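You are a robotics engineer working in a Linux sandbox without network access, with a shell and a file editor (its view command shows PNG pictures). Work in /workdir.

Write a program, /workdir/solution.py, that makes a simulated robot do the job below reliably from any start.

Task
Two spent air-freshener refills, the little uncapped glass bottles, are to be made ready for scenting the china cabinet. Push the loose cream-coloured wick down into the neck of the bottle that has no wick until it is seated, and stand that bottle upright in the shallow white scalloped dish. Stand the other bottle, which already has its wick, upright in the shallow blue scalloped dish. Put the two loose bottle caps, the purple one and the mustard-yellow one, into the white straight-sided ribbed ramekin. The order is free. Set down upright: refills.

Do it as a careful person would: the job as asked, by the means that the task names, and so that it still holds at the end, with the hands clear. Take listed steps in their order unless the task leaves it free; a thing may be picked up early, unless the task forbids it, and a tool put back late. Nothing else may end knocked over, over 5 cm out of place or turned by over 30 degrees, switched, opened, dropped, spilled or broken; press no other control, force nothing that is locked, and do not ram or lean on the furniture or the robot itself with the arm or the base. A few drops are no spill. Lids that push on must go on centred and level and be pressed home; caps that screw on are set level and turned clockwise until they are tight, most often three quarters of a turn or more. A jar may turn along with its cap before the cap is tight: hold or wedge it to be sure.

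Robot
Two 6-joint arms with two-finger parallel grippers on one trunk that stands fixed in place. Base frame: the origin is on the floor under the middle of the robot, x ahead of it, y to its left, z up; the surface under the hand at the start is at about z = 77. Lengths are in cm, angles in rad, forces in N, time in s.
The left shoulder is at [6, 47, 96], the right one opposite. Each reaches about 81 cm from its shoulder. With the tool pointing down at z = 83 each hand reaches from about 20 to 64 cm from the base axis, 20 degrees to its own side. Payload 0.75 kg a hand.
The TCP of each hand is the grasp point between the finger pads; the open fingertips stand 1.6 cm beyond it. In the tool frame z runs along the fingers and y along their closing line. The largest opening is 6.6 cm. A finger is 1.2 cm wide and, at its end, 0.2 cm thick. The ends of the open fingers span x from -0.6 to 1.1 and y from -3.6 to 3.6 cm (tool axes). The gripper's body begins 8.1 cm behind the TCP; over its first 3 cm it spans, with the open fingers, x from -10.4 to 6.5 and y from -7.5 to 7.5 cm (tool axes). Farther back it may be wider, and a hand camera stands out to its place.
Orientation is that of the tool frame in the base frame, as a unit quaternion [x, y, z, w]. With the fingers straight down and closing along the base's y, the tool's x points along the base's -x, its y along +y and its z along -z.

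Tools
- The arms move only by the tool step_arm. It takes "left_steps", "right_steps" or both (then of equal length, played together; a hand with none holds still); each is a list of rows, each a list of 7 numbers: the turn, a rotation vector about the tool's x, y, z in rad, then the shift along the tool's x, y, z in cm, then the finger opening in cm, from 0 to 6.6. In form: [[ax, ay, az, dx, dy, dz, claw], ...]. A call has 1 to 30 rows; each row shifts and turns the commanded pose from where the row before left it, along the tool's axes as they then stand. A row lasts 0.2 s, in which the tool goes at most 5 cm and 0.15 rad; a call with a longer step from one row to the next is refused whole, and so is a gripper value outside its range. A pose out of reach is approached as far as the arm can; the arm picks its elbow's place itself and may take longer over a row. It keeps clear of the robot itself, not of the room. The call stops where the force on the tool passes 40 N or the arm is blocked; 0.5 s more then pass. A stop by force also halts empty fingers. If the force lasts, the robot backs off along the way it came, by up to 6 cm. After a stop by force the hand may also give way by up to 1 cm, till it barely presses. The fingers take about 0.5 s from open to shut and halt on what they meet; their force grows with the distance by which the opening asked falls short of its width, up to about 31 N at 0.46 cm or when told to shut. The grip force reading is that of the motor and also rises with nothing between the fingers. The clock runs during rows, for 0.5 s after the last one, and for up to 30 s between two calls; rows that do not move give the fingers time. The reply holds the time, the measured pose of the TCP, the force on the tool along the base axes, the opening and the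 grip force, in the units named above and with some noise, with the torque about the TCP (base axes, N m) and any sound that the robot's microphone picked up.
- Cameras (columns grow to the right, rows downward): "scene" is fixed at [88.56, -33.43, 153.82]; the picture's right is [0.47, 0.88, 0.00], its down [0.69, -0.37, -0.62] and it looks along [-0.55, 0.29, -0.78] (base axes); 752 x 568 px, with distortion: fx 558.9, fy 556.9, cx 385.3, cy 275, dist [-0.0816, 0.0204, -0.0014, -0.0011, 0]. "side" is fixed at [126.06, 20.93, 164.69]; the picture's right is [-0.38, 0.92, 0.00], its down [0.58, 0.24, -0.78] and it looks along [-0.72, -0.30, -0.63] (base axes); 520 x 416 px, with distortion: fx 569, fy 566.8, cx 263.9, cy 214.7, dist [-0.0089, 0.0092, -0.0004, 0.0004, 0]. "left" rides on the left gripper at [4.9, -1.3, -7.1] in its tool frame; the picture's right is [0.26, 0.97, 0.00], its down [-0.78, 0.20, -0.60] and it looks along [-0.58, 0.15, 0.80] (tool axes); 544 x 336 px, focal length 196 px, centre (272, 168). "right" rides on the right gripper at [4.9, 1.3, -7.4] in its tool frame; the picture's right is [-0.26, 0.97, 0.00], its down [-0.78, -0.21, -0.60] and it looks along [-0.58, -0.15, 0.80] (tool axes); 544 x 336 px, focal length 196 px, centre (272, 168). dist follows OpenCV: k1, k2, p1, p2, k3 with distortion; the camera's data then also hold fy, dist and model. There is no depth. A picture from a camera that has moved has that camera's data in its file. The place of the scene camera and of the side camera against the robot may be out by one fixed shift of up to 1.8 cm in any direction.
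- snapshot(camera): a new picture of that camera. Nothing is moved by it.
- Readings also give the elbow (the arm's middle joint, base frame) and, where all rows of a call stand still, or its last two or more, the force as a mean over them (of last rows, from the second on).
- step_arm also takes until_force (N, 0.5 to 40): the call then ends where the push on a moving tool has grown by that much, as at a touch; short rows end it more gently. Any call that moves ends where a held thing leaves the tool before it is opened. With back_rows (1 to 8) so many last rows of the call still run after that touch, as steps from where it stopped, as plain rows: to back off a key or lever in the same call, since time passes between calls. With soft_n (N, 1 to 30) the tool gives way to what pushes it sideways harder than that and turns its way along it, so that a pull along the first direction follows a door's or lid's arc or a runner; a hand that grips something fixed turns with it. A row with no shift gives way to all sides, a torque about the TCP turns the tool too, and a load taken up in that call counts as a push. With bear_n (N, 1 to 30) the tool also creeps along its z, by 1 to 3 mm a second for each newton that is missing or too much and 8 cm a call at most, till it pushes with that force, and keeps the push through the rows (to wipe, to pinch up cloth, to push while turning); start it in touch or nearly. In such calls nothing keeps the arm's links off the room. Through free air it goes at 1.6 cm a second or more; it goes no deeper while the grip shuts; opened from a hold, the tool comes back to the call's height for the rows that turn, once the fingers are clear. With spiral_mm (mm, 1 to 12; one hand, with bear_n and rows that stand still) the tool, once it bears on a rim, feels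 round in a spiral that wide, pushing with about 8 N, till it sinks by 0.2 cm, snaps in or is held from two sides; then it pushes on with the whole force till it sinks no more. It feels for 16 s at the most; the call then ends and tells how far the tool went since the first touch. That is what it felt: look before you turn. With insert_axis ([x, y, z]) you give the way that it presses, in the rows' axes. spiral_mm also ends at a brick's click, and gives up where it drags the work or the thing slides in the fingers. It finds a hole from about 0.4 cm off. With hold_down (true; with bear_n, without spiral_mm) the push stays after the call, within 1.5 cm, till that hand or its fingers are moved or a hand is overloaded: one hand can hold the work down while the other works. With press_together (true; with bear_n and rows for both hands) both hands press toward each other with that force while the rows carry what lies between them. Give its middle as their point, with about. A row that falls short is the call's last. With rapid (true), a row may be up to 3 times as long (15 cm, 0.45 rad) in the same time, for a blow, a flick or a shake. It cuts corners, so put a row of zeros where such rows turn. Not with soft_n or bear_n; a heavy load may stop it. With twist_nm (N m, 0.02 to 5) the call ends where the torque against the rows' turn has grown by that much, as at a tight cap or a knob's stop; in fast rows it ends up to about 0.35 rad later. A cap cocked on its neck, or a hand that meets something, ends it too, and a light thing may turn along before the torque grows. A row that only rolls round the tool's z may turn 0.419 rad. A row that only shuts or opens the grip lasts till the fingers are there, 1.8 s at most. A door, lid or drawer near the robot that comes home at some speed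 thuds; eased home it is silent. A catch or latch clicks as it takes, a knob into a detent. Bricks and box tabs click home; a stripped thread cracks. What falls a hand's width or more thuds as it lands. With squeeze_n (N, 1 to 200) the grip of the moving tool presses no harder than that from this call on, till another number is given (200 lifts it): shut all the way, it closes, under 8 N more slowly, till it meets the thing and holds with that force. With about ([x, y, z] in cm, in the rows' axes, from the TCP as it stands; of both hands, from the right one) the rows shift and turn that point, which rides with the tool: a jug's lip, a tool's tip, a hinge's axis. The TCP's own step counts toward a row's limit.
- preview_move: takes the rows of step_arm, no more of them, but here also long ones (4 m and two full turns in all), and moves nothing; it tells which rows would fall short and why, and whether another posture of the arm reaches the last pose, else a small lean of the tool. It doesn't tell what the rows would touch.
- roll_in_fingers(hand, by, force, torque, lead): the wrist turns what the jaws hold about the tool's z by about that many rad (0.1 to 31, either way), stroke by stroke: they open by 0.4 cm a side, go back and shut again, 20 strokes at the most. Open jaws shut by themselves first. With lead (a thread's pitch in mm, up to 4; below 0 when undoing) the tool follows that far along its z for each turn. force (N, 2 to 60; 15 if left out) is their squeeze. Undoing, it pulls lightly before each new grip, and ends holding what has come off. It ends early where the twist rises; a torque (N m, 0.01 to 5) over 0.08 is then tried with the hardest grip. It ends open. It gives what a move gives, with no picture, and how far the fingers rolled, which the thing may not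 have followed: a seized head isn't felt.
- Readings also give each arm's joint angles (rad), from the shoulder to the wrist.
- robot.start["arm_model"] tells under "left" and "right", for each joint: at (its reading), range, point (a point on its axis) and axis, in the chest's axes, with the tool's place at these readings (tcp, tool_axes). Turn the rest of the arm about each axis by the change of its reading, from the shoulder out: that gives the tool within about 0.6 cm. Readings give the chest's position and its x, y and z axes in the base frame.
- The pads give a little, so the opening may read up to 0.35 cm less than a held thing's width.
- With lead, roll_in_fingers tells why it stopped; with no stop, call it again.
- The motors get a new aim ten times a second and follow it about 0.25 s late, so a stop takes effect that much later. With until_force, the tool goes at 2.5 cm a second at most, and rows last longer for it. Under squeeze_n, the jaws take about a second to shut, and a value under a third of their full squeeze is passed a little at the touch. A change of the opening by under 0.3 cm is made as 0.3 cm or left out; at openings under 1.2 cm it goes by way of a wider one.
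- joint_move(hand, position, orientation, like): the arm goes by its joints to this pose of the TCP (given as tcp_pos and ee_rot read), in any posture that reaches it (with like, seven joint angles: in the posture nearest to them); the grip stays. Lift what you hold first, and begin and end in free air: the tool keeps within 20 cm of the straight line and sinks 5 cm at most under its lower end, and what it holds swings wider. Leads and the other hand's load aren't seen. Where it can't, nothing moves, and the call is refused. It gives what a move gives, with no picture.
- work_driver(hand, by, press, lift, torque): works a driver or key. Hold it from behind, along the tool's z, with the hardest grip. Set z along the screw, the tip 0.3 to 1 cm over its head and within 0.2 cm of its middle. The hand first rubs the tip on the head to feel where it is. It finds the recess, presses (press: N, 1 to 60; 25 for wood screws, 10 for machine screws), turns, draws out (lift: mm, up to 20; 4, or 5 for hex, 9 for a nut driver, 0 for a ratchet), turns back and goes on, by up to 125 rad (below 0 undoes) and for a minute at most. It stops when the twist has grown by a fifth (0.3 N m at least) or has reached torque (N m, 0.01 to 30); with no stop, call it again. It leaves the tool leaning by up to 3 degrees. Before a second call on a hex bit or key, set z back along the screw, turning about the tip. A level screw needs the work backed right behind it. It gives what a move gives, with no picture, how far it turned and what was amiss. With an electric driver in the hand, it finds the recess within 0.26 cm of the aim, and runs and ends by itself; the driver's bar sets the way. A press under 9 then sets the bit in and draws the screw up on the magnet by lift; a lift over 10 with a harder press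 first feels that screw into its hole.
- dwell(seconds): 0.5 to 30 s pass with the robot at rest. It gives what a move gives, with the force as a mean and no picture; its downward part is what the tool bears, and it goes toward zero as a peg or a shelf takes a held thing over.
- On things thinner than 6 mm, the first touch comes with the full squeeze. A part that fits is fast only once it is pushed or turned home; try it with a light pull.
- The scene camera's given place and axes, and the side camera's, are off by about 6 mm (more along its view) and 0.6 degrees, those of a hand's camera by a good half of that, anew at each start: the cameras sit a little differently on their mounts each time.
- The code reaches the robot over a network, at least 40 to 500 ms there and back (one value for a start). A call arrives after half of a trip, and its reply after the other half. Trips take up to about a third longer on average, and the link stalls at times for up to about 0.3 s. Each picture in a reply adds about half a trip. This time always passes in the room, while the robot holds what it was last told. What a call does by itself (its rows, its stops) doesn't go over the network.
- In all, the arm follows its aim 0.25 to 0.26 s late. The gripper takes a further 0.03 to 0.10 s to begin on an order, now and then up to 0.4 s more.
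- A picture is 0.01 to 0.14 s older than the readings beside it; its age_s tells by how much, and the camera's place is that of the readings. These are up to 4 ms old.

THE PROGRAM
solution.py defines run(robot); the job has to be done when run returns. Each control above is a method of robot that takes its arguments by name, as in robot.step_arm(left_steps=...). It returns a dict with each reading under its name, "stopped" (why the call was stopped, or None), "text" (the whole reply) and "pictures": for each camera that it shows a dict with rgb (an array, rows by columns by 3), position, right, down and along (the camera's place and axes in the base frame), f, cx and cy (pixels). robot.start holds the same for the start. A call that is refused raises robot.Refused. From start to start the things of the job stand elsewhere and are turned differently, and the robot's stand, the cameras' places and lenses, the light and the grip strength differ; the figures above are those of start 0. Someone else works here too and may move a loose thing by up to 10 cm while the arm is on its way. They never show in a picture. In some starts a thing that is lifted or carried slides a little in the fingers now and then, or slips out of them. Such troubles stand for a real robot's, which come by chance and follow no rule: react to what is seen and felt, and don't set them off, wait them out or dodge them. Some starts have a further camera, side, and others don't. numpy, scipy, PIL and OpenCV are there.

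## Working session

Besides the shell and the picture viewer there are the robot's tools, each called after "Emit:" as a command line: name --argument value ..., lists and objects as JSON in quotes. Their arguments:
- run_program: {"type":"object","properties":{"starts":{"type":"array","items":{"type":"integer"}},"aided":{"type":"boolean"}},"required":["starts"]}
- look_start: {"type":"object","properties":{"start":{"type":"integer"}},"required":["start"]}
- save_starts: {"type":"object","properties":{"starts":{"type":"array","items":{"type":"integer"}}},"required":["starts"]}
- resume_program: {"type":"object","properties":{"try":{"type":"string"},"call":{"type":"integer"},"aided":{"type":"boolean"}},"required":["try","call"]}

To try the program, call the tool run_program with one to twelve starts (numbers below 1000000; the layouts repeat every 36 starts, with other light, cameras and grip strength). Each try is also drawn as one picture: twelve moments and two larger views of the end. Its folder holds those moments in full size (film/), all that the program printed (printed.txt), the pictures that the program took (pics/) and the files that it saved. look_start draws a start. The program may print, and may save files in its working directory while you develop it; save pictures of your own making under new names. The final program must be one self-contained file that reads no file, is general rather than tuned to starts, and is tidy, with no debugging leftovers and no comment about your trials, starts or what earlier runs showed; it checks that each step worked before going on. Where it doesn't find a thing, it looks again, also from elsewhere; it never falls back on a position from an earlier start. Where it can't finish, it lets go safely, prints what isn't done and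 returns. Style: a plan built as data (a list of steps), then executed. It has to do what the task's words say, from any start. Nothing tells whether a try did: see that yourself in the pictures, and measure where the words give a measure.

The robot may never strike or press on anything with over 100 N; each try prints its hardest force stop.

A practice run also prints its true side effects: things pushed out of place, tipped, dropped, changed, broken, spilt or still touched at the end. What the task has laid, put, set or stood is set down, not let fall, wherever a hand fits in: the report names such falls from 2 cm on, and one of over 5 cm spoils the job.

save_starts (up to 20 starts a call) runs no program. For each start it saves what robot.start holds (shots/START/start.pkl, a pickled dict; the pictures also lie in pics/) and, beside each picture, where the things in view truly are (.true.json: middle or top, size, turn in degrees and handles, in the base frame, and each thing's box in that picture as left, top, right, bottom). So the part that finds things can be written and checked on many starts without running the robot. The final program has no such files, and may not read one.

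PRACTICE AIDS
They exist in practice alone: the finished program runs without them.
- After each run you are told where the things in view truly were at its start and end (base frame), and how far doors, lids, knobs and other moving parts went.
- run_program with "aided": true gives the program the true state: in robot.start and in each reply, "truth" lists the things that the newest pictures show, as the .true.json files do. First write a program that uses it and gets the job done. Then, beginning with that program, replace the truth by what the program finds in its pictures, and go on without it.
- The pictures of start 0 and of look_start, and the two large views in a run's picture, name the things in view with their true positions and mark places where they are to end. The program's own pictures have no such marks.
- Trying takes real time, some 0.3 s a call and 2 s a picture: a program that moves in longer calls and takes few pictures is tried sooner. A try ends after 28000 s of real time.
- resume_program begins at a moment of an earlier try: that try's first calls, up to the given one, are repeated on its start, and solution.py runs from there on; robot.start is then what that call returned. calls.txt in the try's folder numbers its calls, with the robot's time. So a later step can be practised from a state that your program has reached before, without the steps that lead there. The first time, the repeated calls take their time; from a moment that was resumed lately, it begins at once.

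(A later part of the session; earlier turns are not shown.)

```bash
cd /workdir/dev; cat p2_arm.py p3_plan.py
```

```text
# ---------------------------------------------------------------- the arms

def finger(sign, opening):
    """The corners of one finger in tool axes."""
    sections = ((1.6, 0.6, 0.2), (-4.5, 2.7, 2.6), (-7.5, 1.5, 2.6))
    return np.array([[side * half, sign * (opening / 2 + out), z]
                     for z, half, thick in sections for side in (1, -1) for out in (0, thick)])


class Arm:
    """One arm, steered by its true joint angles: turret, shoulder, elbow, forearm, wrist pitch, wrist roll.

    The readings are off by fixed offsets, which calibration finds. The soft joints trail their
    command by an amount that depends on the way they last turned, and the command allows for that.
    """

    LOWEST = np.array([-2.9, -1.7, 0.5, -2.9, -1.7, -2.9])
    HIGHEST = np.array([2.9, 1.15, 2.95, 2.9, 2.05, 2.9])
    STRAIGHT_WRIST = 0.22

    def __init__(self, robot, side):
        self.robot, self.side, self.reading = robot, side, robot.start
        model = robot.start["arm_model"][side]
        shoulder, elbow, wrist = np.array(model["point"])[[1, 3, 5]]
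        self.shoulder = shoulder + Z * robot.start["chest position"][2]
        self.upper, self.fore, self.hand = (np.linalg.norm(link) for link in
                                            (elbow - shoulder, wrist - elbow, model["tcp"] - wrist))
        link = elbow - shoulder
        self.crook = np.arctan2(np.cross(model["axis"][1], Z) @ link, link[2]) - model["at"][1]
        self.sign = 1 if side == "right" else -1
        self.signs = np.array([self.sign, 1, 1, self.sign, 1, self.sign])
        self.offsets, self.mount, self.calibrated = np.zeros(6), np.zeros(6), False
        self.displaced, self.gains, self.claw, self.held = np.zeros(3), np.ones(3), OPEN, None
        self.resync()

    def resync(self):
        """Take the place where the arm stands as the one it was told."""
        self.command, self.goal = self.read_joints, self.joints
        self.rising = np.ones(6, bool)

    @property
    def read_joints(self):
        return np.delete(self.reading[f"{self.side}_joint angles"], 2) * self.signs

    @property
    def joints(self):
        return self.read_joints + self.offsets

    @property
    def tcp(self):
        read = self.displaced + self.reading[f"{self.side}_tcp_pos"]
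        return read + self.pose(self.joints)[0] - self.pose(self.read_joints)[0]

    @property
    def axes(self):
        return self.pose(self.joints)[1]

    @property
    def opening(self):
        return self.reading[f"{self.side}_opening"]

    @property
    def force(self):
        return np.array(self.reading[f"{self.side}_ft_force"])

    def pose(self, q):
        turret = turn(Z, q[0])
        forearm = turret @ turn(Y, q[1] + q[2])
        axes = forearm @ turn(Z, q[3]) @ turn(Y, q[4]) @ turn(Z, q[5])
        upper_arm = turret @ turn(Y, q[1] + self.crook)
        return self.shoulder + self.upper * upper_arm[:, 2] + self.fore * forearm[:, 2] + self.hand * axes[:, 2], axes

    def reach_wrist(self, wrist):
        """The first three joints for this place of the wrist, or for the nearest that it can take."""
        wrist = wrist - self.shoulder
        cosine = (wrist @ wrist - self.upper ** 2 - self.fore ** 2) / (2 * self.upper * self.fore)
        bend = np.clip(np.arccos(np.clip(cosine, -1, 1)), self.LOWEST[2] - self.crook, self.HIGHEST[2] - self.crook)
        lean = np.arctan2(span(wrist), wrist[2]) - np.arctan2(self.fore * np.sin(bend),
                                                              self.upper + self.fore * np.cos(bend))
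        return np.array([bearing(wrist), lean - self.crook, bend + self.crook])

    def solve(self, tcp, axes, near=None):
        """The joint angles for a pose, or None if out of reach; the wrist is bent as in near, or else mostly down."""
        q = self.reach_wrist(tcp - self.hand * axes[:, 2])
        rest = (turn(Z, q[0]) @ turn(Y, q[1] + q[2])).T @ axes
        forearm = bearing(rest[:, 2])
        wanted = forearm * (abs(forearm) < 2.3) if near is None else near[3]
        forearm = wanted + (forearm - wanted + np.pi / 2) % np.pi - np.pi / 2
        rest = turn(Z, -forearm) @ rest
        pitch = np.arctan2(rest[0, 2], rest[2, 2])
        q = np.r_[q, forearm, pitch, bearing((turn(Y, -pitch) @ rest)[:, 0])]
        return q if np.all(q > self.LOWEST + 1e-6) and np.all(q < self.HIGHEST - 1e-6) else None

    def shifted(self, q, shift):
        """The posture that has the hand so far from where it is in q, or as near to that as it can."""
        tcp, axes = self.pose(q)
        exact = self.solve(tcp + shift, axes, q)
        return self.keep_wrist(q, tcp + shift) if exact is None or abs(exact[3] - q[3]) > 0.8 else exact

    def at_height(self, q, height):
        return self.shifted(q, Z * (height - self.pose(q)[0][2]))

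    def keep_wrist(self, q, tcp):
        """The posture that takes the TCP to this place, or near it, with the hand pitched and rolled as in q."""
        q, pitch = q.copy(), q[[1, 2, 4]].sum()
        for _ in range(8):
            q[:3] = self.reach_wrist(tcp - self.hand * self.pose(q)[1][:, 2])
            q[4] = np.clip(pitch - q[1] - q[2], self.LOWEST[4], self.HIGHEST[4])
        return q

    def gap(self, first, second):
        return np.linalg.norm(self.pose(first)[0] - self.pose(second)[0])

    def line(self, start, end, step=2.5, bow=0.0):
        """The postures along a line, straight or bowed sideways. The hand turns evenly unless the wrist forbids it."""
        (here, old), (there, new) = self.pose(start), self.pose(end)
        length = np.linalg.norm(there - here) + abs(bow)
        count = int(np.ceil(max(length / step, np.linalg.norm(end - start) / 0.1) - 1e-3))
        rough, exact = [], []
        for share in np.arange(1, count) / count:
            tcp = here + (there - here) * share + bow * np.sin(np.pi * share) * unit(np.cross(Z, there - here))
            rough.append(self.keep_wrist(start + (end - start) * share, tcp))
            exact.append(self.solve(tcp, turn(turn_vector(new @ old.T), share) @ old, rough[-1]))
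        smooth = all(q is not None and q[4] * np.sign(start[4]) > 0.27 for q in exact) \
            and abs(np.diff([start, *exact, end], axis=0)).max() < 0.3
        return (exact if smooth else rough) + [end] * (count > 0)

    def lag(self, q):
        """By how much each joint trails its command, given the way it last turned."""
        tcp, axes = self.pose(q)
        radius = (span(tcp - self.shoulder) + span(tcp - self.hand * axes[:, 2] - self.shoulder)) / 2
        beyond_elbow = radius - self.upper * np.sin(q[1] + self.crook)
        return np.where(self.rising, [-2.6, max(0.27 * radius - 7.4, 2), -2.5, -3, -3, -3],
                        [2.6, 0.88 * radius, 0.46 * beyond_elbow, 3, 6.5, 3]) / 1000

    def command_for(self, q):
        change = q - self.goal
        self.rising = np.where(abs(change) > 5e-4, change > 0, self.rising)
        self.goal = q
        return q - self.offsets - self.lag(q)

    def rows_to(self, command):
        (here, old), (there, new) = self.pose(self.command), self.pose(command)
        rotation, shift = turn_vector(old.T @ new), old.T @ (there - here)
        if np.linalg.norm(rotation) > 0.145 or np.linalg.norm(shift) > 4.8:
            return self.rows_to((self.command + command) / 2) + self.rows_to(command)
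        self.command = command
        return [[*rotation.tolist(), *shift.tolist(), float(self.claw)]]

    def order(self, control, **arguments):
        try:
            self.reading = control(**arguments)
            fault = self.reading["stopped"] or "out of reach" in self.reading["text"] and "out of reach"
        except self.robot.Refused as refusal:
            fault = refusal
        if fault:
            self.resync()
            raise Trouble(f"the {self.side} arm was stopped: {fault}")

    def send(self, rows, **options):
        for first in range(0, len(rows), 30):
            self.order(self.robot.step_arm, **{f"{self.side}_steps": rows[first:first + 30]}, **options)

    def hop(self, command):
        tcp, axes = self.pose(command)
        self.order(self.robot.joint_move, hand=self.side, position=(tcp - self.displaced).tolist(),
                   orientation=Rotation.from_matrix(axes).as_quat().tolist(),
                   like=np.insert(command * self.signs, 2, 0).tolist())
        self.command = command

    def follow(self, path):
        """Go along a path. Rows cannot lead through a straight wrist, so the arm goes by its joints there."""
        commands = [self.command_for(q) for q in path]
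        rows, previous = [], self.command
        for index, command in enumerate(commands):
            if min(abs(command[4]), abs(previous[4])) > self.STRAIGHT_WRIST and command[4] * previous[4] > 0 \
                    and abs(previous[4] - self.command[4]) < 1e-9:
                rows += self.rows_to(command)
            elif index == len(commands) - 1 or abs(command[4]) > self.STRAIGHT_WRIST \
                    or self.gap(command, self.command) > 5:
                self.send(rows)
                rows = []
                self.hop(command)
            previous = command
        self.send(rows)

    def go(self, q, step=2.5):
        self.follow(self.line(self.goal, q, step))

    def rise(self, height, step=0.5):
        self.go(self.shifted(self.goal, Z * height), step)

    def creep(self, q, pace=0.15):
        """Go to a posture close by, slowly enough not to overshoot."""
        command = self.command_for(q)
        stages = np.linspace(self.command, command, int(self.gap(command, self.command) / pace) + 2)[1:]
        self.send([row for stage in stages for row in self.rows_to(stage)])

    def lower(self, end, step, give=0.0):
        """Go down to a posture step by step. Tells whether something held the hand up on the way."""
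        self.rising = np.where(abs(end - self.goal) > 2e-3, end > self.goal, self.rising)
        shortfalls = []
        for q in np.linspace(self.goal, end, int(self.gap(self.goal, end) / step) + 2)[1:]:
            self.creep(q, 0.12 + 0.1 * step)
            shortfalls.append(max(self.tcp[2] - self.pose(q)[0][2], -0.15))
            if shortfalls[-1] > min(0.6, *shortfalls[-5:]) + max(give, 0.16 + 0.4 * step):
                return True
        return False

    def rest(self, seconds=0.5):
        self.reading = self.robot.dwell(seconds=seconds)
        if self.reading["stopped"]:
            self.resync()

    def grip(self, opening, **options):
        self.claw = opening
        self.send(self.rows_to(self.command) * 2, **options)

    def snap(self):
        """A picture of the hand's camera, taken at rest, with the fingers marked as hiding the view."""
        self.rest()
        picture = self.robot.snapshot(camera=self.side)["pictures"][self.side]
        view = View(picture)
        tcp, axes = self.pose(self.read_joints)
        view.joints = self.read_joints
        view.on_hand = axes.T @ (view.position + self.displaced - tcp), axes.T @ view.axes
        self.place(view)
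        tcp, axes = self.pose(self.joints)
        for sign in (1, -1):
            view.hide(tcp + finger(sign, self.opening) @ axes.T, margin=6)
        return view

    def camera_pose(self, view, offsets, mount):
        tcp, axes = self.pose(view.joints + offsets)
        return tcp + axes @ (view.on_hand[0] + mount[:3]), axes @ turn(mount[3:], 1.0) @ view.on_hand[1]

    def place(self, view):
        view.position, view.axes = self.camera_pose(view, self.offsets, self.mount)
        view.hand = self.pose(view.joints + self.offsets)
        view.balance(self.gains)

    def calibrate(self, views):
        """Find the joint offsets and the camera's seat under which the pictures agree with each other."""
        marks = [landmarks(view) for view in views]
        pairs = [(i, j, *same_landmarks(marks[i], marks[j])) for i in range(len(views)) for j in range(i)]
        pairs = [pair for pair in pairs if len(pair[2]) >= 6]
        if sum(len(pair[2]) for pair in pairs) < 100:
            raise Trouble(f"the {self.side} camera shows too little to calibrate the arm")
        doubt = np.r_[np.radians([0.5, 0.5, 0.5, 4, 4, 4]), [0.3] * 3, np.radians([0.35] * 3)]

        def misfit(x, pixels):
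            poses = [self.camera_pose(view, x[:6], x[6:]) for view in views]
            errors = []
            for i, j, rays_i, rays_j in pairs:
                a, b, base = rays_i @ poses[i][1].T, rays_j @ poses[j][1].T, poses[i][0] - poses[j][0]
                normal_a, normal_b = np.cross(base, a), np.cross(base, b)
                errors.append(dot(normal_a, b) / np.sqrt(dot(normal_a, normal_a) + dot(normal_b, normal_b)))
            errors = np.concatenate(errors).ravel() * views[0].focal / pixels
            return np.r_[np.sign(errors) * np.sqrt(np.log1p(errors ** 2)), x / doubt]

        x = np.zeros(12)
        for pixels in (8, 3, 1, 0.5):
            x = least_squares(misfit, x, x_scale=doubt, args=(pixels,)).x
        self.goal = self.goal + x[:6] - self.offsets
        self.offsets, self.mount, self.gains, self.calibrated = x[:6], x[6:], white_gains(views), True
        for view in views:
            self.place(view)

    def displace(self, shift, views):
        """Take the whole arm to stand so far from where it was thought to."""
        self.shoulder, self.displaced = self.shoulder + shift, self.displaced + shift
        for view in views:
            self.place(view)


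def white_gains(views):
    """The colour gains that make the brightest things in these pictures white."""
    pixels = np.vstack([view.rgb[view.hidden == 0][::7] for view in views])
    pixels = pixels[pixels.max(1) < 250]
    bright = pixels[pixels.mean(1) >= np.percentile(pixels.mean(1), 85)]
    return np.median(bright[:, 1:2] / np.maximum(bright, 1), axis=0)


def landmarks(view):
    """Distinctive spots of a picture: their rays in the camera's axes, and their descriptors."""
    grey = (255 * np.sqrt(view.rgb.mean(-1) / 255)).astype(np.uint8)
    spots, looks = cv2.SIFT_create(contrastThreshold=0.02, enable_precise_upscale=True).detectAndCompute(grey, 1 - view.hidden)
    if len(spots) < 2:
        return np.zeros((2, 3)), np.zeros((2, 128))
    pixels = np.array([spot.pt for spot in spots])
    rays = unit(np.c_[(pixels - view.centre) / view.focal, np.ones(len(pixels))])
    return rays, np.sqrt(looks / looks.sum(1, keepdims=True))


def same_landmarks(first, second):
    """The rays to the spots that two pictures share, leaving out those that ride with the camera."""
    alike = first[1] @ second[1].T
    partner = alike.argmax(1)
    gaps = np.sqrt(np.maximum(2 - 2 * np.sort(alike, 1)[:, -2:], 0))
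    keep = (gaps[:, 1] < 0.78 * gaps[:, 0]) & (alike.argmax(0)[partner] == np.arange(len(alike)))
    keep &= np.linalg.norm(first[0] - second[0][partner], axis=1) > 0.02
    return first[0][keep], second[0][partner[keep]]


def hand_axes(down, facing, tilt):
    """Tool axes that lean from one direction toward another, with the camera on the trailing side."""
    z = down * np.cos(tilt) + facing * np.sin(tilt)
    x = down * np.sin(tilt) - facing * np.cos(tilt)
    return np.stack([x, np.cross(z, x), z], 1)


# ---------------------------------------------------------------- room for the hand

def lattice(low, high, step=2.0):
    edges = [np.linspace(a, b, int(np.ceil((b - a) / step)) + 1) for a, b in zip(low, high)]
    return np.stack(np.meshgrid(*edges), -1).reshape(-1, 3)


NO_LOAD = np.zeros((0, 3))
GRIPPER_BODY = np.vstack([lattice((-2, -7.5, -12), (2, 7.5, -7)), lattice((-11, -2.4, -14), (-6.5, 2.4, -8)),
                          lattice((4, -2.4, -11), (6.5, 2.4, -6.6)), lattice((-4, -4, -20), (4, 4, -12), 4.0)])


def finger_points(opening):
    shares = np.linspace(0, 1, 7)[:, None, None]
    points = []
    for sign in (1, -1):
        tip, knuckle, root = finger(sign, opening).reshape(3, 4, 3)
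        for corners in (tip + shares * (knuckle - tip), knuckle + shares[2::2] * (root - knuckle)):
            points += [corners.reshape(-1, 3), ((corners[:, :2] + corners[:, 2:]) / 2).reshape(-1, 3)]
    return np.vstack(points)


def room_from_robot(points):
    """How far these points keep from the robot's own plate and from the feet of its arms."""
    plate = np.maximum(points[..., 0] - 17.5, points[..., 2] - 83)
    feet = np.maximum(span(abs(points) - [6, 47, 0]) - 14, points[..., 2] - 90)
    return min(plate.min(), feet.min())


def clearance(poses, opening, things, load=NO_LOAD):
    """The least room that the gripper and its load have in any of these poses."""
    hand = np.vstack([GRIPPER_BODY, finger_points(opening), load])
    points = np.array([tcp + hand @ axes.T for tcp, axes in poses])
    room = min(points[:, :len(GRIPPER_BODY), 2].min() - TABLE - 0.5, room_from_robot(points))
    points = points[points[..., 2] < TABLE + 13]
    return min([room] + [thing.distance(points) for thing in things if len(points)])


def strain(q):
    """How awkward a posture is for fine work: a straight, twisted or upturned wrist, or a straight or folded elbow."""
    wrist = 20 * ramp(abs(q[4]), 0.33, 0.25) + ramp(abs(q[4]), 0.9, 0.3) ** 2 + 2 * max(q[4] < 0, ramp(abs(q[3]), 1.8, 2.3))
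    return wrist + 4 * ramp(q[2], 1.05, 0.5) ** 2 + ramp(q[2], 2.7, 2.95)


@dataclass(order=True)
class Stance:
    """A posture for taking or leaving a thing, rated by how awkward and how cramped it is."""
    cost: float = np.inf
    q: np.ndarray = field(default=None, compare=False)


def rate(arm, tcp, axes, opening, things, load, rise):
    q = arm.solve(tcp, axes)
    above = None if q is None else arm.solve(tcp + Z * rise, axes, q)
    if above is None or q[4] * above[4] < 0:
        return Stance()
    room = clearance([(tcp + Z * height, axes) for height in (0, rise / 3)], opening, things, load)
    return Stance(max(strain(q), strain(above)) + 2 * max(0.0, 1.4 - room) ** 2 + 10 * (room < 0.2), q)


def best_stance(arm, point, in_hand, tilt, opening, things, load=NO_LOAD, rise=6.0):
    """The best way to face a point with the tool so tilted, and a given point of the hand on it."""
    best = Stance()
    things = [thing for thing in things if span(thing.foot - point) < 22]
    for swing in sorted(np.arange(-1.5, 1.51, 0.15), key=abs):
        if 0.5 * swing ** 2 < best.cost:
            axes = hand_axes(-Z, heading(bearing(point - arm.shoulder) + swing), tilt)
            stance = rate(arm, point - axes @ in_hand, axes, opening, things, load, rise)
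            best = min(best, replace(stance, cost=stance.cost + 0.5 * swing ** 2))
    return best


def route(arm, end, things, load, level):
    """A path to a posture that keeps to this height or more: straight if it can, else round or over things."""
    def lifted(q, height):
        return arm.at_height(q, height) if height > arm.pose(q)[0][2] else q

    best, most_room = None, -np.inf
    for extra, aside in ((0, 0), (0, 6), (0, -6), (0, 12), (0, -12), (3, 0), (6, 0), (9, 0), (13, 0)):
        first, last = lifted(arm.goal, level + extra), lifted(end, level + extra)
        across = arm.line(first, last, 2.0, aside)
        poses = [arm.pose(q) for q in [first] + across]
        room = min(clearance(poses, max(arm.opening, 1.0), things, load), *(tcp[2] - level + 2 for tcp, _ in poses))
        if room > most_room:
            best, most_room = arm.line(arm.goal, first, 1.5) + across + arm.line(last, end, 1.5), room
        if room > 1.2:
            break
    return best
```

```bash
cd /workdir/dev; cat p4_job.py
```

```text
# ---------------------------------------------------------------- the job

@dataclass(frozen=True)
class Grip:
    """How a thing is taken: how far from its foot, with what opening beforehand and what squeeze."""
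    height: float
    opening: float
    squeeze: float


@dataclass
class Hold:
    """A thing in the hand, in tool axes, and the posture in which it was taken."""
    name: str
    thing: Thing
    tilt: float
    taken_at: np.ndarray = None

    def placed(self, tcp, axes):
        return replace(self.thing, foot=tcp + axes @ self.thing.foot, axis=axes @ self.thing.axis)

    def slide(self, length):
        self.thing = replace(self.thing, foot=self.thing.at(length))

    @property
    def hang(self):
        """How far the foot is below the TCP when the thing is upright."""
        return float(-self.thing.foot @ self.thing.axis)

    @property
    def load(self):
        kind, axis = KINDS[self.thing.kind], self.thing.axis
        ring = kind.radius * circle(12) @ np.array([Y, np.cross(axis, Y), axis])
        return np.vstack([self.thing.at(height) + ring for height in np.linspace(0, 0.7 * kind.height, 3)])


@dataclass(order=True)
class Way:
    """A way to carry a thing to a vessel or to a spot on the table with one hand."""
    cost: float = np.inf
    arm: Arm = field(default=None, compare=False)
    tilt: float = field(default=None, compare=False)
    place: object = field(default=None, compare=False)


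GRIPS = {"bottle": Grip(2.6, OPEN, 25), "purple cap": Grip(3.4, 5.0, 14), "yellow cap": Grip(3.4, 5.0, 14),
         "wick": Grip(WICK_GRASP, 3.0, 200)}
VESSELS = ("white dish", "blue dish", "ramekin")
CAPS = ("purple cap", "yellow cap")
BOTTLES = ("wicked bottle", "bare bottle")
LEAST_SCORE = {"wick": 0.75, "yellow cap": 0.65, "purple cap": 0.55}
FOUND = 0.5
TILTS, RIGHTING_TILT = (0.15, 0.35, 0.55, 0.7, 0.85, 1.0), 0.95
IMPOSSIBLE = 15
CAP_SPARE = 1.4
CLEAR_LEVEL = TABLE + 12.5
BETWEEN_ARMS = np.array([36.0, -2.0, TABLE])
PRESS_POINT = np.array([1.0, 0.0, 0.4])

# Places for the right hand to look from, mirrored for the left: the TCP, and the hand's swing, tilt and roll.
VANTAGES = [(40, -32, 103, -0.6, -0.55, 0), (34, -18, 98, -0.6, -0.55, 0), (27, -6, 98, -0.6, -0.3, 0),
            (32, -7, 98, 1.2, -0.55, 0), (38, -7, 100, 1.2, 0.1, 0), (44, -6, 98, 0.6, 0.3, 0),
            (56, -19, 98, 0, 0.3, 0), (44, -20, 98, -0.6, -0.3, 0), (56, -21, 98, -0.6, 0.3, 0),
            (36, -24, 96, -0.2, 1.2, 0.5), (36, -36, 95, 0.1, 1.25, 0), (44, -38, 97, 0.6, 0.3, 0),
            (52, -32, 98, 1.2, -0.3, 0), (46, -32, 98, 1.2, -0.55, 0)]
PARKED = (30, -47, 105, 0, 0.1, 0)


def kind_of(name):
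    return "bottle" if name in BOTTLES else name


def posture(arm, x, y, z, swing, tilt, roll):
    tcp = np.array([x, y * arm.sign, z], float)
    facing = heading(bearing(tcp - arm.shoulder) + swing * arm.sign)
    return arm.solve(tcp, hand_axes(-Z, facing, tilt) @ turn(Z, roll * arm.sign))


def grasp_point(thing, tilt):
    """Where the thing's axis crosses the tool's z: nearer the fingertips for a thin thing that lies."""
    if thing.upright:
        return 0 * Z
    fingertip = 1.6 * np.sin(tilt) + 0.6 * np.cos(tilt) + (0 if thing.kind == "wick" else 0.5)
    return Z * max(0.0, (fingertip - KINDS[thing.kind].radius) / np.sin(tilt))


def foreseen_hold(name, thing, tilt):
    axis = -np.array([np.sin(tilt), 0, np.cos(tilt)])
    return Hold(name, replace(thing, foot=grasp_point(thing, tilt) - axis * GRIPS[thing.kind].height, axis=axis), tilt)


def handy_place(arm, point):
    """The place on the way from the shoulder to a point at which the arm works best."""
    return flat(arm.shoulder) + 47 * unit(flat(point - arm.shoulder)) + Z * TABLE


class Job:
    """What is known of the table, and the skills that the steps are made of."""

    def __init__(self, robot):
        self.arms = [Arm(robot, "right"), Arm(robot, "left")]
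        self.views = []
        self.things, self.unseen, self.seated = {}, set(), False

    def others(self, *names):
        return [thing for name, thing in self.things.items() if name not in names]

    def known(self, name):
        if name not in self.things:
            raise Trouble(f"the {name} is not to be seen")
        return self.things[name]

    def note(self, name, thing):
        self.things[name] = thing
        self.unseen.discard(name)

    def inside(self, name, vessel):
        return name in self.things and vessel in self.things and name != vessel \
            and span(self.things[name].middle - self.things[vessel].foot) < 3.4

    # ---- getting about

    def travel(self, arm, q, level=CLEAR_LEVEL):
        held = arm.held
        arm.follow(route(arm, q, self.others(held and held.name), held.load if held else NO_LOAD, level))
        self.check_hold(arm)

    def park(self, arm):
        if arm.gap(arm.goal, posture(arm, *PARKED)) > 5:
            self.travel(arm, posture(arm, *PARKED), CLEAR_LEVEL + 7)

    def use(self, arm):
        """Give the table to one arm, and calibrate that arm if it has not worked yet."""
        self.park(self.arms[arm is self.arms[0]])
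        if not arm.calibrated:
            self.tour(arm)

    @staticmethod
    def check_hold(arm):
        if arm.held and arm.opening < 0.25:
            hold, arm.held = arm.held, None
            raise Trouble(f"the {hold.name} is not in the hand")

    # ---- looking

    def take_stock(self):
        """Look the whole table over, with the left hand as well if the right one misses something."""
        self.unseen = {*VESSELS, *CAPS, *BOTTLES, "wick"}
        for arm in self.arms:
            if self.unseen:
                self.survey(arm)

    def tour(self, arm):
        """Pictures of the table from all round. The first ones of an arm also serve to calibrate it."""
        self.park(self.arms[arm is self.arms[0]])
        arm.grip(OPEN)
        views = []
        for vantage in VANTAGES:
            self.travel(arm, posture(arm, *vantage), CLEAR_LEVEL + 5)
            views.append(arm.snap())
        if not arm.calibrated:
            arm.calibrate(views)
            shifts = [thing.foot - seen.foot for thing in self.things.values() if thing.upright
                      for seen in self.candidates(views, thing.kind, thing.foot[:2] - 4, thing.foot[:2] + 4, TABLE)[:1]]
            if shifts:
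                arm.displace(np.median(shifts, axis=0), views)
        return views

    def survey(self, arm):
        """Look for all that has not been seen yet."""
        views = self.tour(arm)
        if arm.side == "right":
            self.views = views
        for name in VESSELS + CAPS:
            if name in self.unseen:
                self.find(views, name, WORK_LOW, WORK_HIGH, TABLE)
        if self.unseen.intersection(BOTTLES):
            self.find_bottles(views)
        if "bare bottle" in self.things and self.things["bare bottle"].proud:
            self.things.pop("wick", None)
            self.unseen.discard("wick")
        elif "wick" in self.unseen:
            self.seated = False
            self.find(views, "wick", WORK_LOW, WORK_HIGH, TABLE)

    def candidates(self, views, kind, low, high, level):
        """What may be a thing of this kind between two corners, best first."""
        found = search(views, kind, low, high, level, lying=kind == "wick")
        if kind == "bottle" and len(views) > 1:
            for dish in (self.things[name] for name in VESSELS[:2] if name in self.things):
                found += search(views, kind, dish.foot[:2] - 4, dish.foot[:2] + 4, dish.level + KINDS[dish.kind].floor, most=1)
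        if kind in CAPS and not any(cap.score > 0.8 for cap in found):
            found += search(views, kind, low, high, level, lying=True)
        return best_first(thing for thing in found if thing.score > LEAST_SCORE.get(kind, FOUND))

    def find_bottles(self, views):
        """Tell the bottles apart by their wicks and by where they last were."""
        def doubt(name, bottle):
            last = self.things.get(name)
            moved = min(span(bottle.foot - last.foot), 15) if last else 0
            return moved - 40 * bottle.score + 20 * (bool(bottle.proud) != bool(last.proud if last else name == BOTTLES[0]))

        found = [replace(bottle, proud=WICK_PROUD * (wick_shadow(views, bottle) > 0.3))
                 for bottle in self.candidates(views, "bottle", WORK_LOW, WORK_HIGH, TABLE)]
        pairs = [(name, bottle) for name in BOTTLES for bottle in found if bottle.proud or name == "bare bottle"]
        for name, bottle in sorted(pairs, key=lambda pair: doubt(*pair)):
            if name in self.unseen and all(span(bottle.middle - self.things[other].middle) > 3.5
                                           for other in BOTTLES if other not in self.unseen):
                self.note(name, bottle)

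    def find(self, views, name, low, high, level, least=0.0):
        """Look for a thing between two corners and note where it is. Tells whether it was there."""
        rivals = [self.things[other] for other in (BOTTLES if name in BOTTLES else VESSELS[:VESSELS.index(name)]
                                                   if name in VESSELS else ("ramekin",))
                  if other != name and other in self.things]
        found = [thing for thing in self.candidates(views, kind_of(name), low, high, level)
                 if thing.score > least and all(span(thing.middle - rival.middle) > 3.5 for rival in rivals)]
        if name in CAPS and "ramekin" in self.things and not (found and found[0].score > 0.8):
            cap = cap_in_ramekin(views, name, self.things["ramekin"])
            found = [cap] if cap else found
        if found:
            self.note(name, replace(found[0], proud=self.things[name].proud if name in self.things else 0.0))
        return bool(found)

    def notice(self, view, name):
        """Find a thing again in one picture, where it was or farther off. What stands in it has gone along."""
        last = self.known(name)
        contents = [other for other in CAPS + BOTTLES if name in VESSELS and self.inside(other, name)]
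        if not any(self.find([view], name, last.middle[:2] - reach, last.middle[:2] + reach, last.level, least)
                   for reach, least in ((3, 0.0), (14, 0.65))):
            return False
        for other in contents:
            self.things[other] = replace(self.things[other], foot=self.things[other].foot + self.things[name].foot - last.foot)
        return True

    @staticmethod
    def lookout(arm, point, q, level, aside=0.0):
        """A posture at this height, facing as in q, from which the camera sees a point beside the fingertips."""
        axes = arm.pose(q)[1]
        facing, full_tilt = unit(flat(np.cross(axes[:, 1], Z))), np.arccos(-axes[2, 2])
        above, height = flat(point) + Z * level + np.cross(Z, facing) * aside, level - point[2]
        best = Stance(IMPOSSIBLE, arm.keep_wrist(q, above))
        tilts = (min(full_tilt, 0.45), 0.3, 0.6, 0.0, 0.75, 0.9)
        for rank, tilt in enumerate((full_tilt,) if arm.held and arm.held.name != "wick" else tilts):
            tcp, axes = above - facing * (height * np.tan(tilt) - 2.0 / np.cos(tilt)), hand_axes(-Z, facing, tilt)
            found = arm.solve(tcp, axes, q)
            if found is not None and room_from_robot(tcp + GRIPPER_BODY @ axes.T) > 1:
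                best = min(best, Stance(0.4 * rank + strain(found), found))
        return best.q

    @staticmethod
    def glance(arm):
        view = arm.snap()
        if arm.held:
            view.hide(arm.tcp + arm.held.load @ arm.axes.T, margin=3)
        return view

    def look_for(self, arm, name, q, level=CLEAR_LEVEL, aside=0.0):
        """Go and see where a thing is now; if it has gone, look from higher up and from either side."""
        for rise, shift in ((0, aside), (9, 7), (9, -7)):
            self.travel(arm, self.lookout(arm, self.known(name).middle, q, level + rise, shift), level)
            view = self.glance(arm)
            if self.notice(view, name):
                return view
        raise Trouble(f"the {name} is no longer where it was")

    def free_spot(self, wish, name):
        """A spot of bare table with room around it, as near as may be to the wished one."""
        spots = grid(np.maximum(wish[:2] - 15, (26, -45)), wish[:2] + 15, 1.0)
        spots = spots[colour_share(self.views, "wood", spots[:, None] + np.vstack([0 * Z, 3 * circle(6)])) > 0.6]
        if not len(spots):
            raise Trouble("there is no free spot on the table")
        room = np.array([min(thing.distance(spot[None] + Z) for thing in self.others(name)) for spot in spots])
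        level = np.median([thing.level for thing in self.things.values()])
        return flat(spots[np.argmax(np.minimum(room, 6.5) - 0.25 * span(spots - wish))]) + Z * level

    # ---- taking and leaving

    def grasp_stance(self, arm, name, tilt, thing=None):
        thing = thing or self.things[name]
        grip, things = GRIPS[thing.kind], self.others(name)
        if thing.upright:
            return best_stance(arm, thing.at(grip.height), 0 * Z, tilt, grip.opening, things)
        axes = hand_axes(-thing.axis, -Z, tilt)
        return rate(arm, thing.at(grip.height) - axes @ grasp_point(thing, tilt), axes, grip.opening, things, NO_LOAD, 6.0)

    def release_stance(self, arm, hold, place):
        """The best posture for standing the held thing in a vessel, or at a spot on the table."""
        def stance_at(spot, extra=0.0):
            opening = 2 * KINDS[hold.thing.kind].radius + 0.8
            stance = best_stance(arm, spot, hold.thing.foot, hold.tilt, opening, self.others(hold.name), hold.load[12:])
            return replace(stance, cost=stance.cost + extra)

        spot = self.known(place).at(KINDS[place].floor) if isinstance(place, str) else place
        if not (hold.name in CAPS and isinstance(place, str)):
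            return stance_at(spot)
        spot, beyond = spot + CAP_SPARE * Z, turn(Z, bearing(spot - arm.shoulder)).T
        if any(self.inside(cap, place) for cap in CAPS if cap != hold.name):
            return min(stance_at(spot + radius * way @ beyond) for radius in (1.3, 1.8) for way in circle(12))
        return min(stance_at(spot + 1.6 * way @ beyond, 1 - way[0]) for way in circle(8))

    def best_way(self, name, place, start=None):
        """The best way to a place, from where the thing is or else from standing at a given spot."""
        thing, best = self.known(name) if start is None else Thing(kind_of(name), start, Z), Way()
        for arm, tilt in product(self.arms, TILTS if thing.upright else (RIGHTING_TILT,)):
            cost = 0.5 * tilt ** 2 + 0.7 * (not arm.calibrated) + self.grasp_stance(arm, name, tilt, thing).cost
            if cost < best.cost:
                cost += self.release_stance(arm, foreseen_hold(name, thing, tilt), place).cost
                best = min(best, Way(cost, arm, tilt, place))
        return best

    def pick(self, arm, name, tilt):
< truncated lines 315-321 >
...nd cannot get at the {name}")
            first = self.look_for(arm, name, stance.q, aside=4.0 * (name == "wick"))
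            thing, stance = self.things[name], self.grasp_stance(arm, name, tilt)
            if thing.upright != expected.upright:
                raise Trouble(f"the {name} has toppled")
            if span(thing.middle - expected.middle) > 3.5 or stance.cost > IMPOSSIBLE:
                continue
            hover = max(thing.top[2] + thing.upright * thing.proud + 2.4, arm.pose(stance.q)[0][2] + 3.0)
            self.travel(arm, self.lookout(arm, thing.middle, stance.q, hover) if thing.upright
                        else arm.at_height(stance.q, hover), hover)
            second = arm.snap()
            self.things[name] = refine([first, second], thing)
            stance = self.grasp_stance(arm, name, tilt)
            if refine([second], self.things[name]).score > FOUND and stance.cost < IMPOSSIBLE:
                self.travel(arm, arm.at_height(stance.q, hover), hover)
                return self.take(arm, name, tilt, stance.q)
        raise Trouble(f"the {name} does not stay in view")

    def take(self, arm, name, tilt, q):
        """Go down on a thing and grip it; a wick is gripped with the fingertips on the table."""
        thing, grip = self.things[name], GRIPS[kind_of(name)]
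        if name != "wick" and arm.lower(q, 0.9):
            raise Trouble(f"the hand met something above the {name}")
        if name == "wick" and not (arm.lower(arm.shifted(q, -1.5 * Z), 0.3) and arm.tcp[2] < arm.pose(q)[0][2] + 0.9):
            raise Trouble("the fingertips did not meet the table beside the wick")
        arm.grip(0.0, squeeze_n=grip.squeeze)
        arm.rest()
        if not -0.5 < arm.opening - 2 * KINDS[thing.kind].radius < 0.5:
            raise Trouble(f"the fingers did not close on the {name}")
        if name == "wick":
            crossing = arm.tcp + arm.axes @ grasp_point(thing, tilt)
            axis = unit(np.cross(arm.axes[:, 1], Z))
            thing = refine([arm.snap()], replace(thing, foot=crossing + axis * dot(thing.foot - crossing, axis), axis=axis))
        foot, axis = arm.axes.T @ (thing.foot - arm.tcp), arm.axes.T @ thing.axis
        if name != "wick":
            foot, axis = foot * [1, 0, 1], unit(axis * [1, 0, 1])
        arm.held = Hold(name, replace(thing, foot=foot, axis=axis), tilt, arm.joints)
        arm.rise(2.0)
        self.check_hold(arm)

    def deliver(self, arm, place):
        """Carry the held thing low over the table to its place, see that the place is still there, and stand it on it."""
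        hold, vessel = arm.held, place if isinstance(place, str) else None
        level = (self.known(vessel).level if vessel else place[2]) + hold.hang + (6.2 if vessel == "ramekin" else 4.8)
        for _ in range(4):
            stance = self.release_stance(arm, hold, place)
            if stance.cost > IMPOSSIBLE:
                break
            self.travel(arm, arm.at_height(stance.q, level), level)
            if vessel:
                expected = self.things[vessel]
                if not self.notice(self.glance(arm), vessel):
                    self.look_for(arm, vessel, stance.q, level, aside=6.0)
                moved = self.things[vessel].foot - expected.foot
                if span(moved) > 1.0:
                    continue
                stance.q = arm.shifted(stance.q, moved)
                self.travel(arm, arm.at_height(stance.q, level), level)
            resting = arm.pose(stance.q)[0][2] - CAP_SPARE * (vessel == "ramekin")
            stands = arm.lower(arm.at_height(stance.q, resting - 1.5), 0.4)
            self.check_hold(arm)
            if not stands or arm.tcp[2] - resting > (2.0 if vessel == "ramekin" else 3.2):
                raise Trouble(f"the {hold.name} did not come to stand where it should")
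            return self.let_go(arm, resting - hold.hang)
        raise Trouble(f"the {arm.side} hand cannot get the {hold.name} to its place")

    def let_go(self, arm, level):
        """Open the hand round a thing that rests on this level, and rise clear of it."""
        hold, arm.held = arm.held, None
        thing = hold.placed(arm.tcp, arm.axes)
        thing = replace(thing, axis=Z if thing.upright else unit(flat(thing.axis)))
        self.things[hold.name] = replace(thing, foot=thing.foot + Z * (level - thing.level))
        cramped = self.inside(hold.name, "ramekin")
        for opening in (arm.opening + 0.6, arm.opening + 1.4 if cramped else GRIPS[thing.kind].opening):
            arm.grip(min(opening, OPEN))
        arm.rise(3.0)
        arm.go(arm.at_height(arm.goal, max(CLEAR_LEVEL, arm.tcp[2])), step=1.5)

    def carry(self, name, way):
        if way.cost > IMPOSSIBLE + 5:
            raise Trouble(f"neither hand can get the {name} to its place")
        self.pick(way.arm, name, way.tilt)
        self.deliver(way.arm, way.place)
        way.arm.grip(OPEN)
        self.look_for(way.arm, name, way.arm.goal)

    def put(self, name, vessel):
        """Stand a thing in a vessel, by way of the table where it lies awkwardly or no one hand reaches both."""
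        for _ in range(4):
            thing, way = self.known(name), self.best_way(name, vessel)
            if way.cost > 5:
                spot = self.free_spot(BETWEEN_ARMS if thing.upright else thing.middle, name)
                if span(spot - thing.foot) > 8 or not thing.upright:
                    detour, onward = self.best_way(name, spot), self.best_way(name, vessel, spot)
                    way = detour if max(detour.cost, onward.cost) + 2.5 < way.cost else way
            self.carry(name, way)
            if self.is_in(name, vessel):
                return
        raise Trouble(f"the {name} did not get into the {vessel}")

    def is_in(self, name, vessel):
        if name in self.unseen or not self.inside(name, vessel):
            return False
        thing = self.things[name]
        return vessel == "ramekin" or (thing.upright and span(thing.foot - self.things[vessel].foot) < 1.6)

    # ---- the wick

    def neck_stance(self, arm, hold, name):
        """The posture in which the held wick is as deep in the bottle as the fingers allow."""
        depth = hold.hang - 1.9
        return best_stance(arm, self.known(name).top - Z * depth, hold.thing.foot, hold.tilt, 2.5,
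                           self.others(name, hold.name), rise=depth + 2)

    def fit_wick(self, name, bottle):
        """Take the wick by its dark end, find the neck with its tip, and push it home."""
        arm = self.arms[0]
        if not self.known(bottle).proud:
            hold = foreseen_hold(name, self.known(name), WICK_TILT)
            arm = min(self.arms, key=lambda arm: self.grasp_stance(arm, name, WICK_TILT).cost + 3 * (arm.side == "left"))
            thing, handy = self.things[bottle], handy_place(arm, self.things[bottle].foot)
            if not thing.upright or span(thing.foot - handy) > 11 or self.neck_stance(arm, hold, bottle).cost > 2.5:
                self.carry(bottle, self.best_way(bottle, self.free_spot(handy, bottle)))
            self.pick(arm, name, WICK_TILT)
            self.thread(arm, bottle, self.aim(arm, bottle))
        self.press_home(arm, bottle)

    def aim(self, arm, name):
        """Look at the neck and at the upright wick from both sides, and give the posture for going in."""
        hold = arm.held
        for _ in range(4):
            expected, stance = self.things[name], self.neck_stance(arm, hold, name)
            if stance.cost > IMPOSSIBLE:
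                break
            views = [self.look_for(arm, name, stance.q, expected.top[2] + hold.hang + 3.0)]
            bottle, stance = self.things[name], self.neck_stance(arm, hold, name)
            if span(bottle.foot - expected.foot) > 3.5 or stance.cost > IMPOSSIBLE:
                continue
            axes = arm.pose(stance.q)[1]
            for aside in (-3.5, 3.5):
                tcp = bottle.top + Z * 1.6 - unit(flat(axes[:, 2])) * 3.0 + axes[:, 1] * aside - axes @ hold.thing.foot
                self.travel(arm, arm.shifted(stance.q, tcp - arm.pose(stance.q)[0]), tcp[2])
                views.append(self.glance(arm))
            bottle, slide = refine(views[1:], bottle, 0.6), wick_slide(views, hold.thing)
            hold.slide(slide if abs(slide) > 0.4 else 0.0)
            if bottle.score > FOUND:
                self.things[name] = bottle
                return stance.q
        raise Trouble(f"the wick cannot be brought over the {name}")

    def dab(self, arm, name, q, offset):
        """Lower the tip on the collar, always in the same way. Tells whether it met it, and how far from the hole."""
        hold, (tcp, axes) = arm.held, arm.pose(q)

        def with_tip(height):
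            return arm.shifted(q, self.things[name].top + offset + Z * height - axes @ hold.thing.foot - tcp)

        def collar_in_view():
            view = self.glance(arm)
            self.check_hold(arm)
            bottle = refine([view], self.things[name], 0.3)
            if bottle.score < FOUND:
                raise Trouble(f"the {name} is no longer under the wick")
            return view, bottle

        run_in = 0.02 * np.where(with_tip(-1.2) - with_tip(1.3) < -2e-3, -1, 1)
        arm.go(with_tip(1.3) - run_in, step=0.8)
        arm.creep(with_tip(1.3))
        view, bottle = collar_in_view()
        bare = view.sample(bottle.top + COLLAR_SPOTS)[0]
        met = arm.lower(with_tip(-1.2), 0.15)
        return met, tip_on_collar(*collar_in_view(), bare)

    def thread(self, arm, name, q):
        """Dab the tip on the collar and correct what it misses by, until it goes in; then lower the wick and let go."""
        def depth():
            return (self.things[name].top - hold.placed(arm.tcp, arm.axes).foot)[2]

        hold, offset = arm.held, 0 * Z
        for count in range(14):
            met, miss = self.dab(arm, name, q, offset)
            if met:
                hold.slide(depth())
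            if span(miss) < (0.1 if met else 0.3):
                arm.lower(arm.shifted(arm.goal, -Z * (hold.hang - 1.9 - depth())), 0.25, give=0.3 if met else 0.6)
                self.check_hold(arm)
                if depth() > 2.0:
                    break
            elif not met:
                hold.slide(wick_slide([arm.snap()], hold.thing))
            offset = offset - 0.8 * miss + (0.07 * heading(2.4 * count) if span(miss) < 0.06 else 0)
            arm.rise(max(depth(), 0) + 1.2)
        else:
            raise Trouble("the wick does not find the neck")
        arm.held = None
        del self.things[hold.name]
        self.things[name] = replace(self.things[name], proud=WICK_PROUD)
        arm.grip(2.5)
        arm.rise(6.0, step=0.8)

    def press_stance(self, arm, name):
        stance = best_stance(arm, self.things[name].top + Z * WICK_PROUD, PRESS_POINT, WICK_TILT, 0.0, self.others(name), rise=4.0)
        if stance.cost > IMPOSSIBLE:
            raise Trouble("the hand cannot get at the wick in the bottle")
        return stance

    def press_home(self, arm, name):
        """Press on the wick with the shut fingers until it stands no prouder than a seated one."""
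        self.use(arm)
        if span(arm.tcp - self.things[name].foot) > 4:
            self.look_for(arm, name, self.press_stance(arm, name).q)
        top, stance = self.things[name].top, self.press_stance(arm, name)
        above = arm.shifted(stance.q, Z * 4.0)
        self.travel(arm, above, arm.pose(above)[0][2])
        arm.grip(0.0)
        for _ in range(5):
            met = arm.lower(arm.shifted(stance.q, -1.2 * Z), 0.3)
            proud = (arm.tcp + arm.axes @ PRESS_POINT - top)[2]
            if proud < WICK_PROUD + 0.5:
                break
        self.seated = met and proud < WICK_PROUD + 0.5
        arm.rise(4.0, step=0.8)
        arm.grip(OPEN)
        self.look_for(arm, name, arm.goal, CLEAR_LEVEL + 1)

    def is_seated(self, name, bottle):
        return self.seated

    # ---- when something goes wrong

    def put_back(self, arm):
        arm.rise(2.5)
        arm.hop(arm.command)
        self.check_hold(arm)
        if arm.held:
            hold = arm.held
            self.travel(arm, arm.shifted(hold.taken_at, Z * 4), max(arm.tcp[2], arm.pose(hold.taken_at)[0][2] + 4))
            arm.lower(arm.shifted(hold.taken_at, -1.5 * Z), 0.4)
            self.let_go(arm, self.things[hold.name].level)

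    def withdraw(self, arm):
        if arm.held:
            arm.lower(arm.at_height(arm.goal, TABLE + 1), 0.4)
            self.let_go(arm, TABLE)
        arm.grip(min(arm.opening + 1.5, OPEN))
        arm.go(arm.at_height(arm.goal, max(CLEAR_LEVEL + 2, arm.tcp[2])), step=1.0)
        arm.hop(arm.command)

    def make_safe(self):
        """Put back whatever is still held, and lift the open hand clear."""
        for arm in self.arms:
            for action in (self.put_back, self.withdraw) if arm.held else (self.withdraw,):
                try:
                    action(arm)
                except Trouble as trouble:
                    print(f"While making safe: {trouble}.")


# ---------------------------------------------------------------- the plan

@dataclass(frozen=True)
class Step:
    """One step: a skill, the check that it has worked, the thing, where it goes, and a step that comes first."""
    skill: Callable
    check: Callable
    thing: str
    goal: str
    after: "Step" = None

    def done(self, job):
        return self.check(job, self.thing, self.goal)

    def due(self, job):
        return not self.done(job) and (self.after is None or self.after.done(job))

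    def __str__(self):
        return f"the {self.thing} into the {self.goal}"


FIT_WICK = Step(Job.fit_wick, Job.is_seated, "wick", "bare bottle")
PLAN = [
    Step(Job.put, Job.is_in, "purple cap", "ramekin"),
    Step(Job.put, Job.is_in, "yellow cap", "ramekin"),
    Step(Job.put, Job.is_in, "wicked bottle", "blue dish"),
    FIT_WICK,
    Step(Job.put, Job.is_in, "bare bottle", "white dish", after=FIT_WICK),
]
TRIES = 5


def run(robot):
    job, tries = Job(robot), dict.fromkeys(PLAN, 0)
    for _ in range(TRIES * len(PLAN)):
        try:
            job.take_stock()
            if not any(step.due(job) and tries[step] < TRIES for step in PLAN):
                break
            for step in sorted(PLAN, key=lambda step: tries[step] // 2):
                if step.due(job) and tries[step] < TRIES:
                    tries[step] += 1
                    step.skill(job, step.thing, step.goal)
                    if not step.done(job):
                        raise Trouble(f"{step} has not worked")
        except Trouble as trouble:
            print(f"Trouble: {trouble}.")
            job.make_safe()
    try:
        for arm in job.arms:
            job.park(arm)
    except Trouble as trouble:
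        print(f"While parking: {trouble}.")
    for step in PLAN:
        print(f"{'Done' if step.done(job) else 'NOT DONE'}: {step}.")
```

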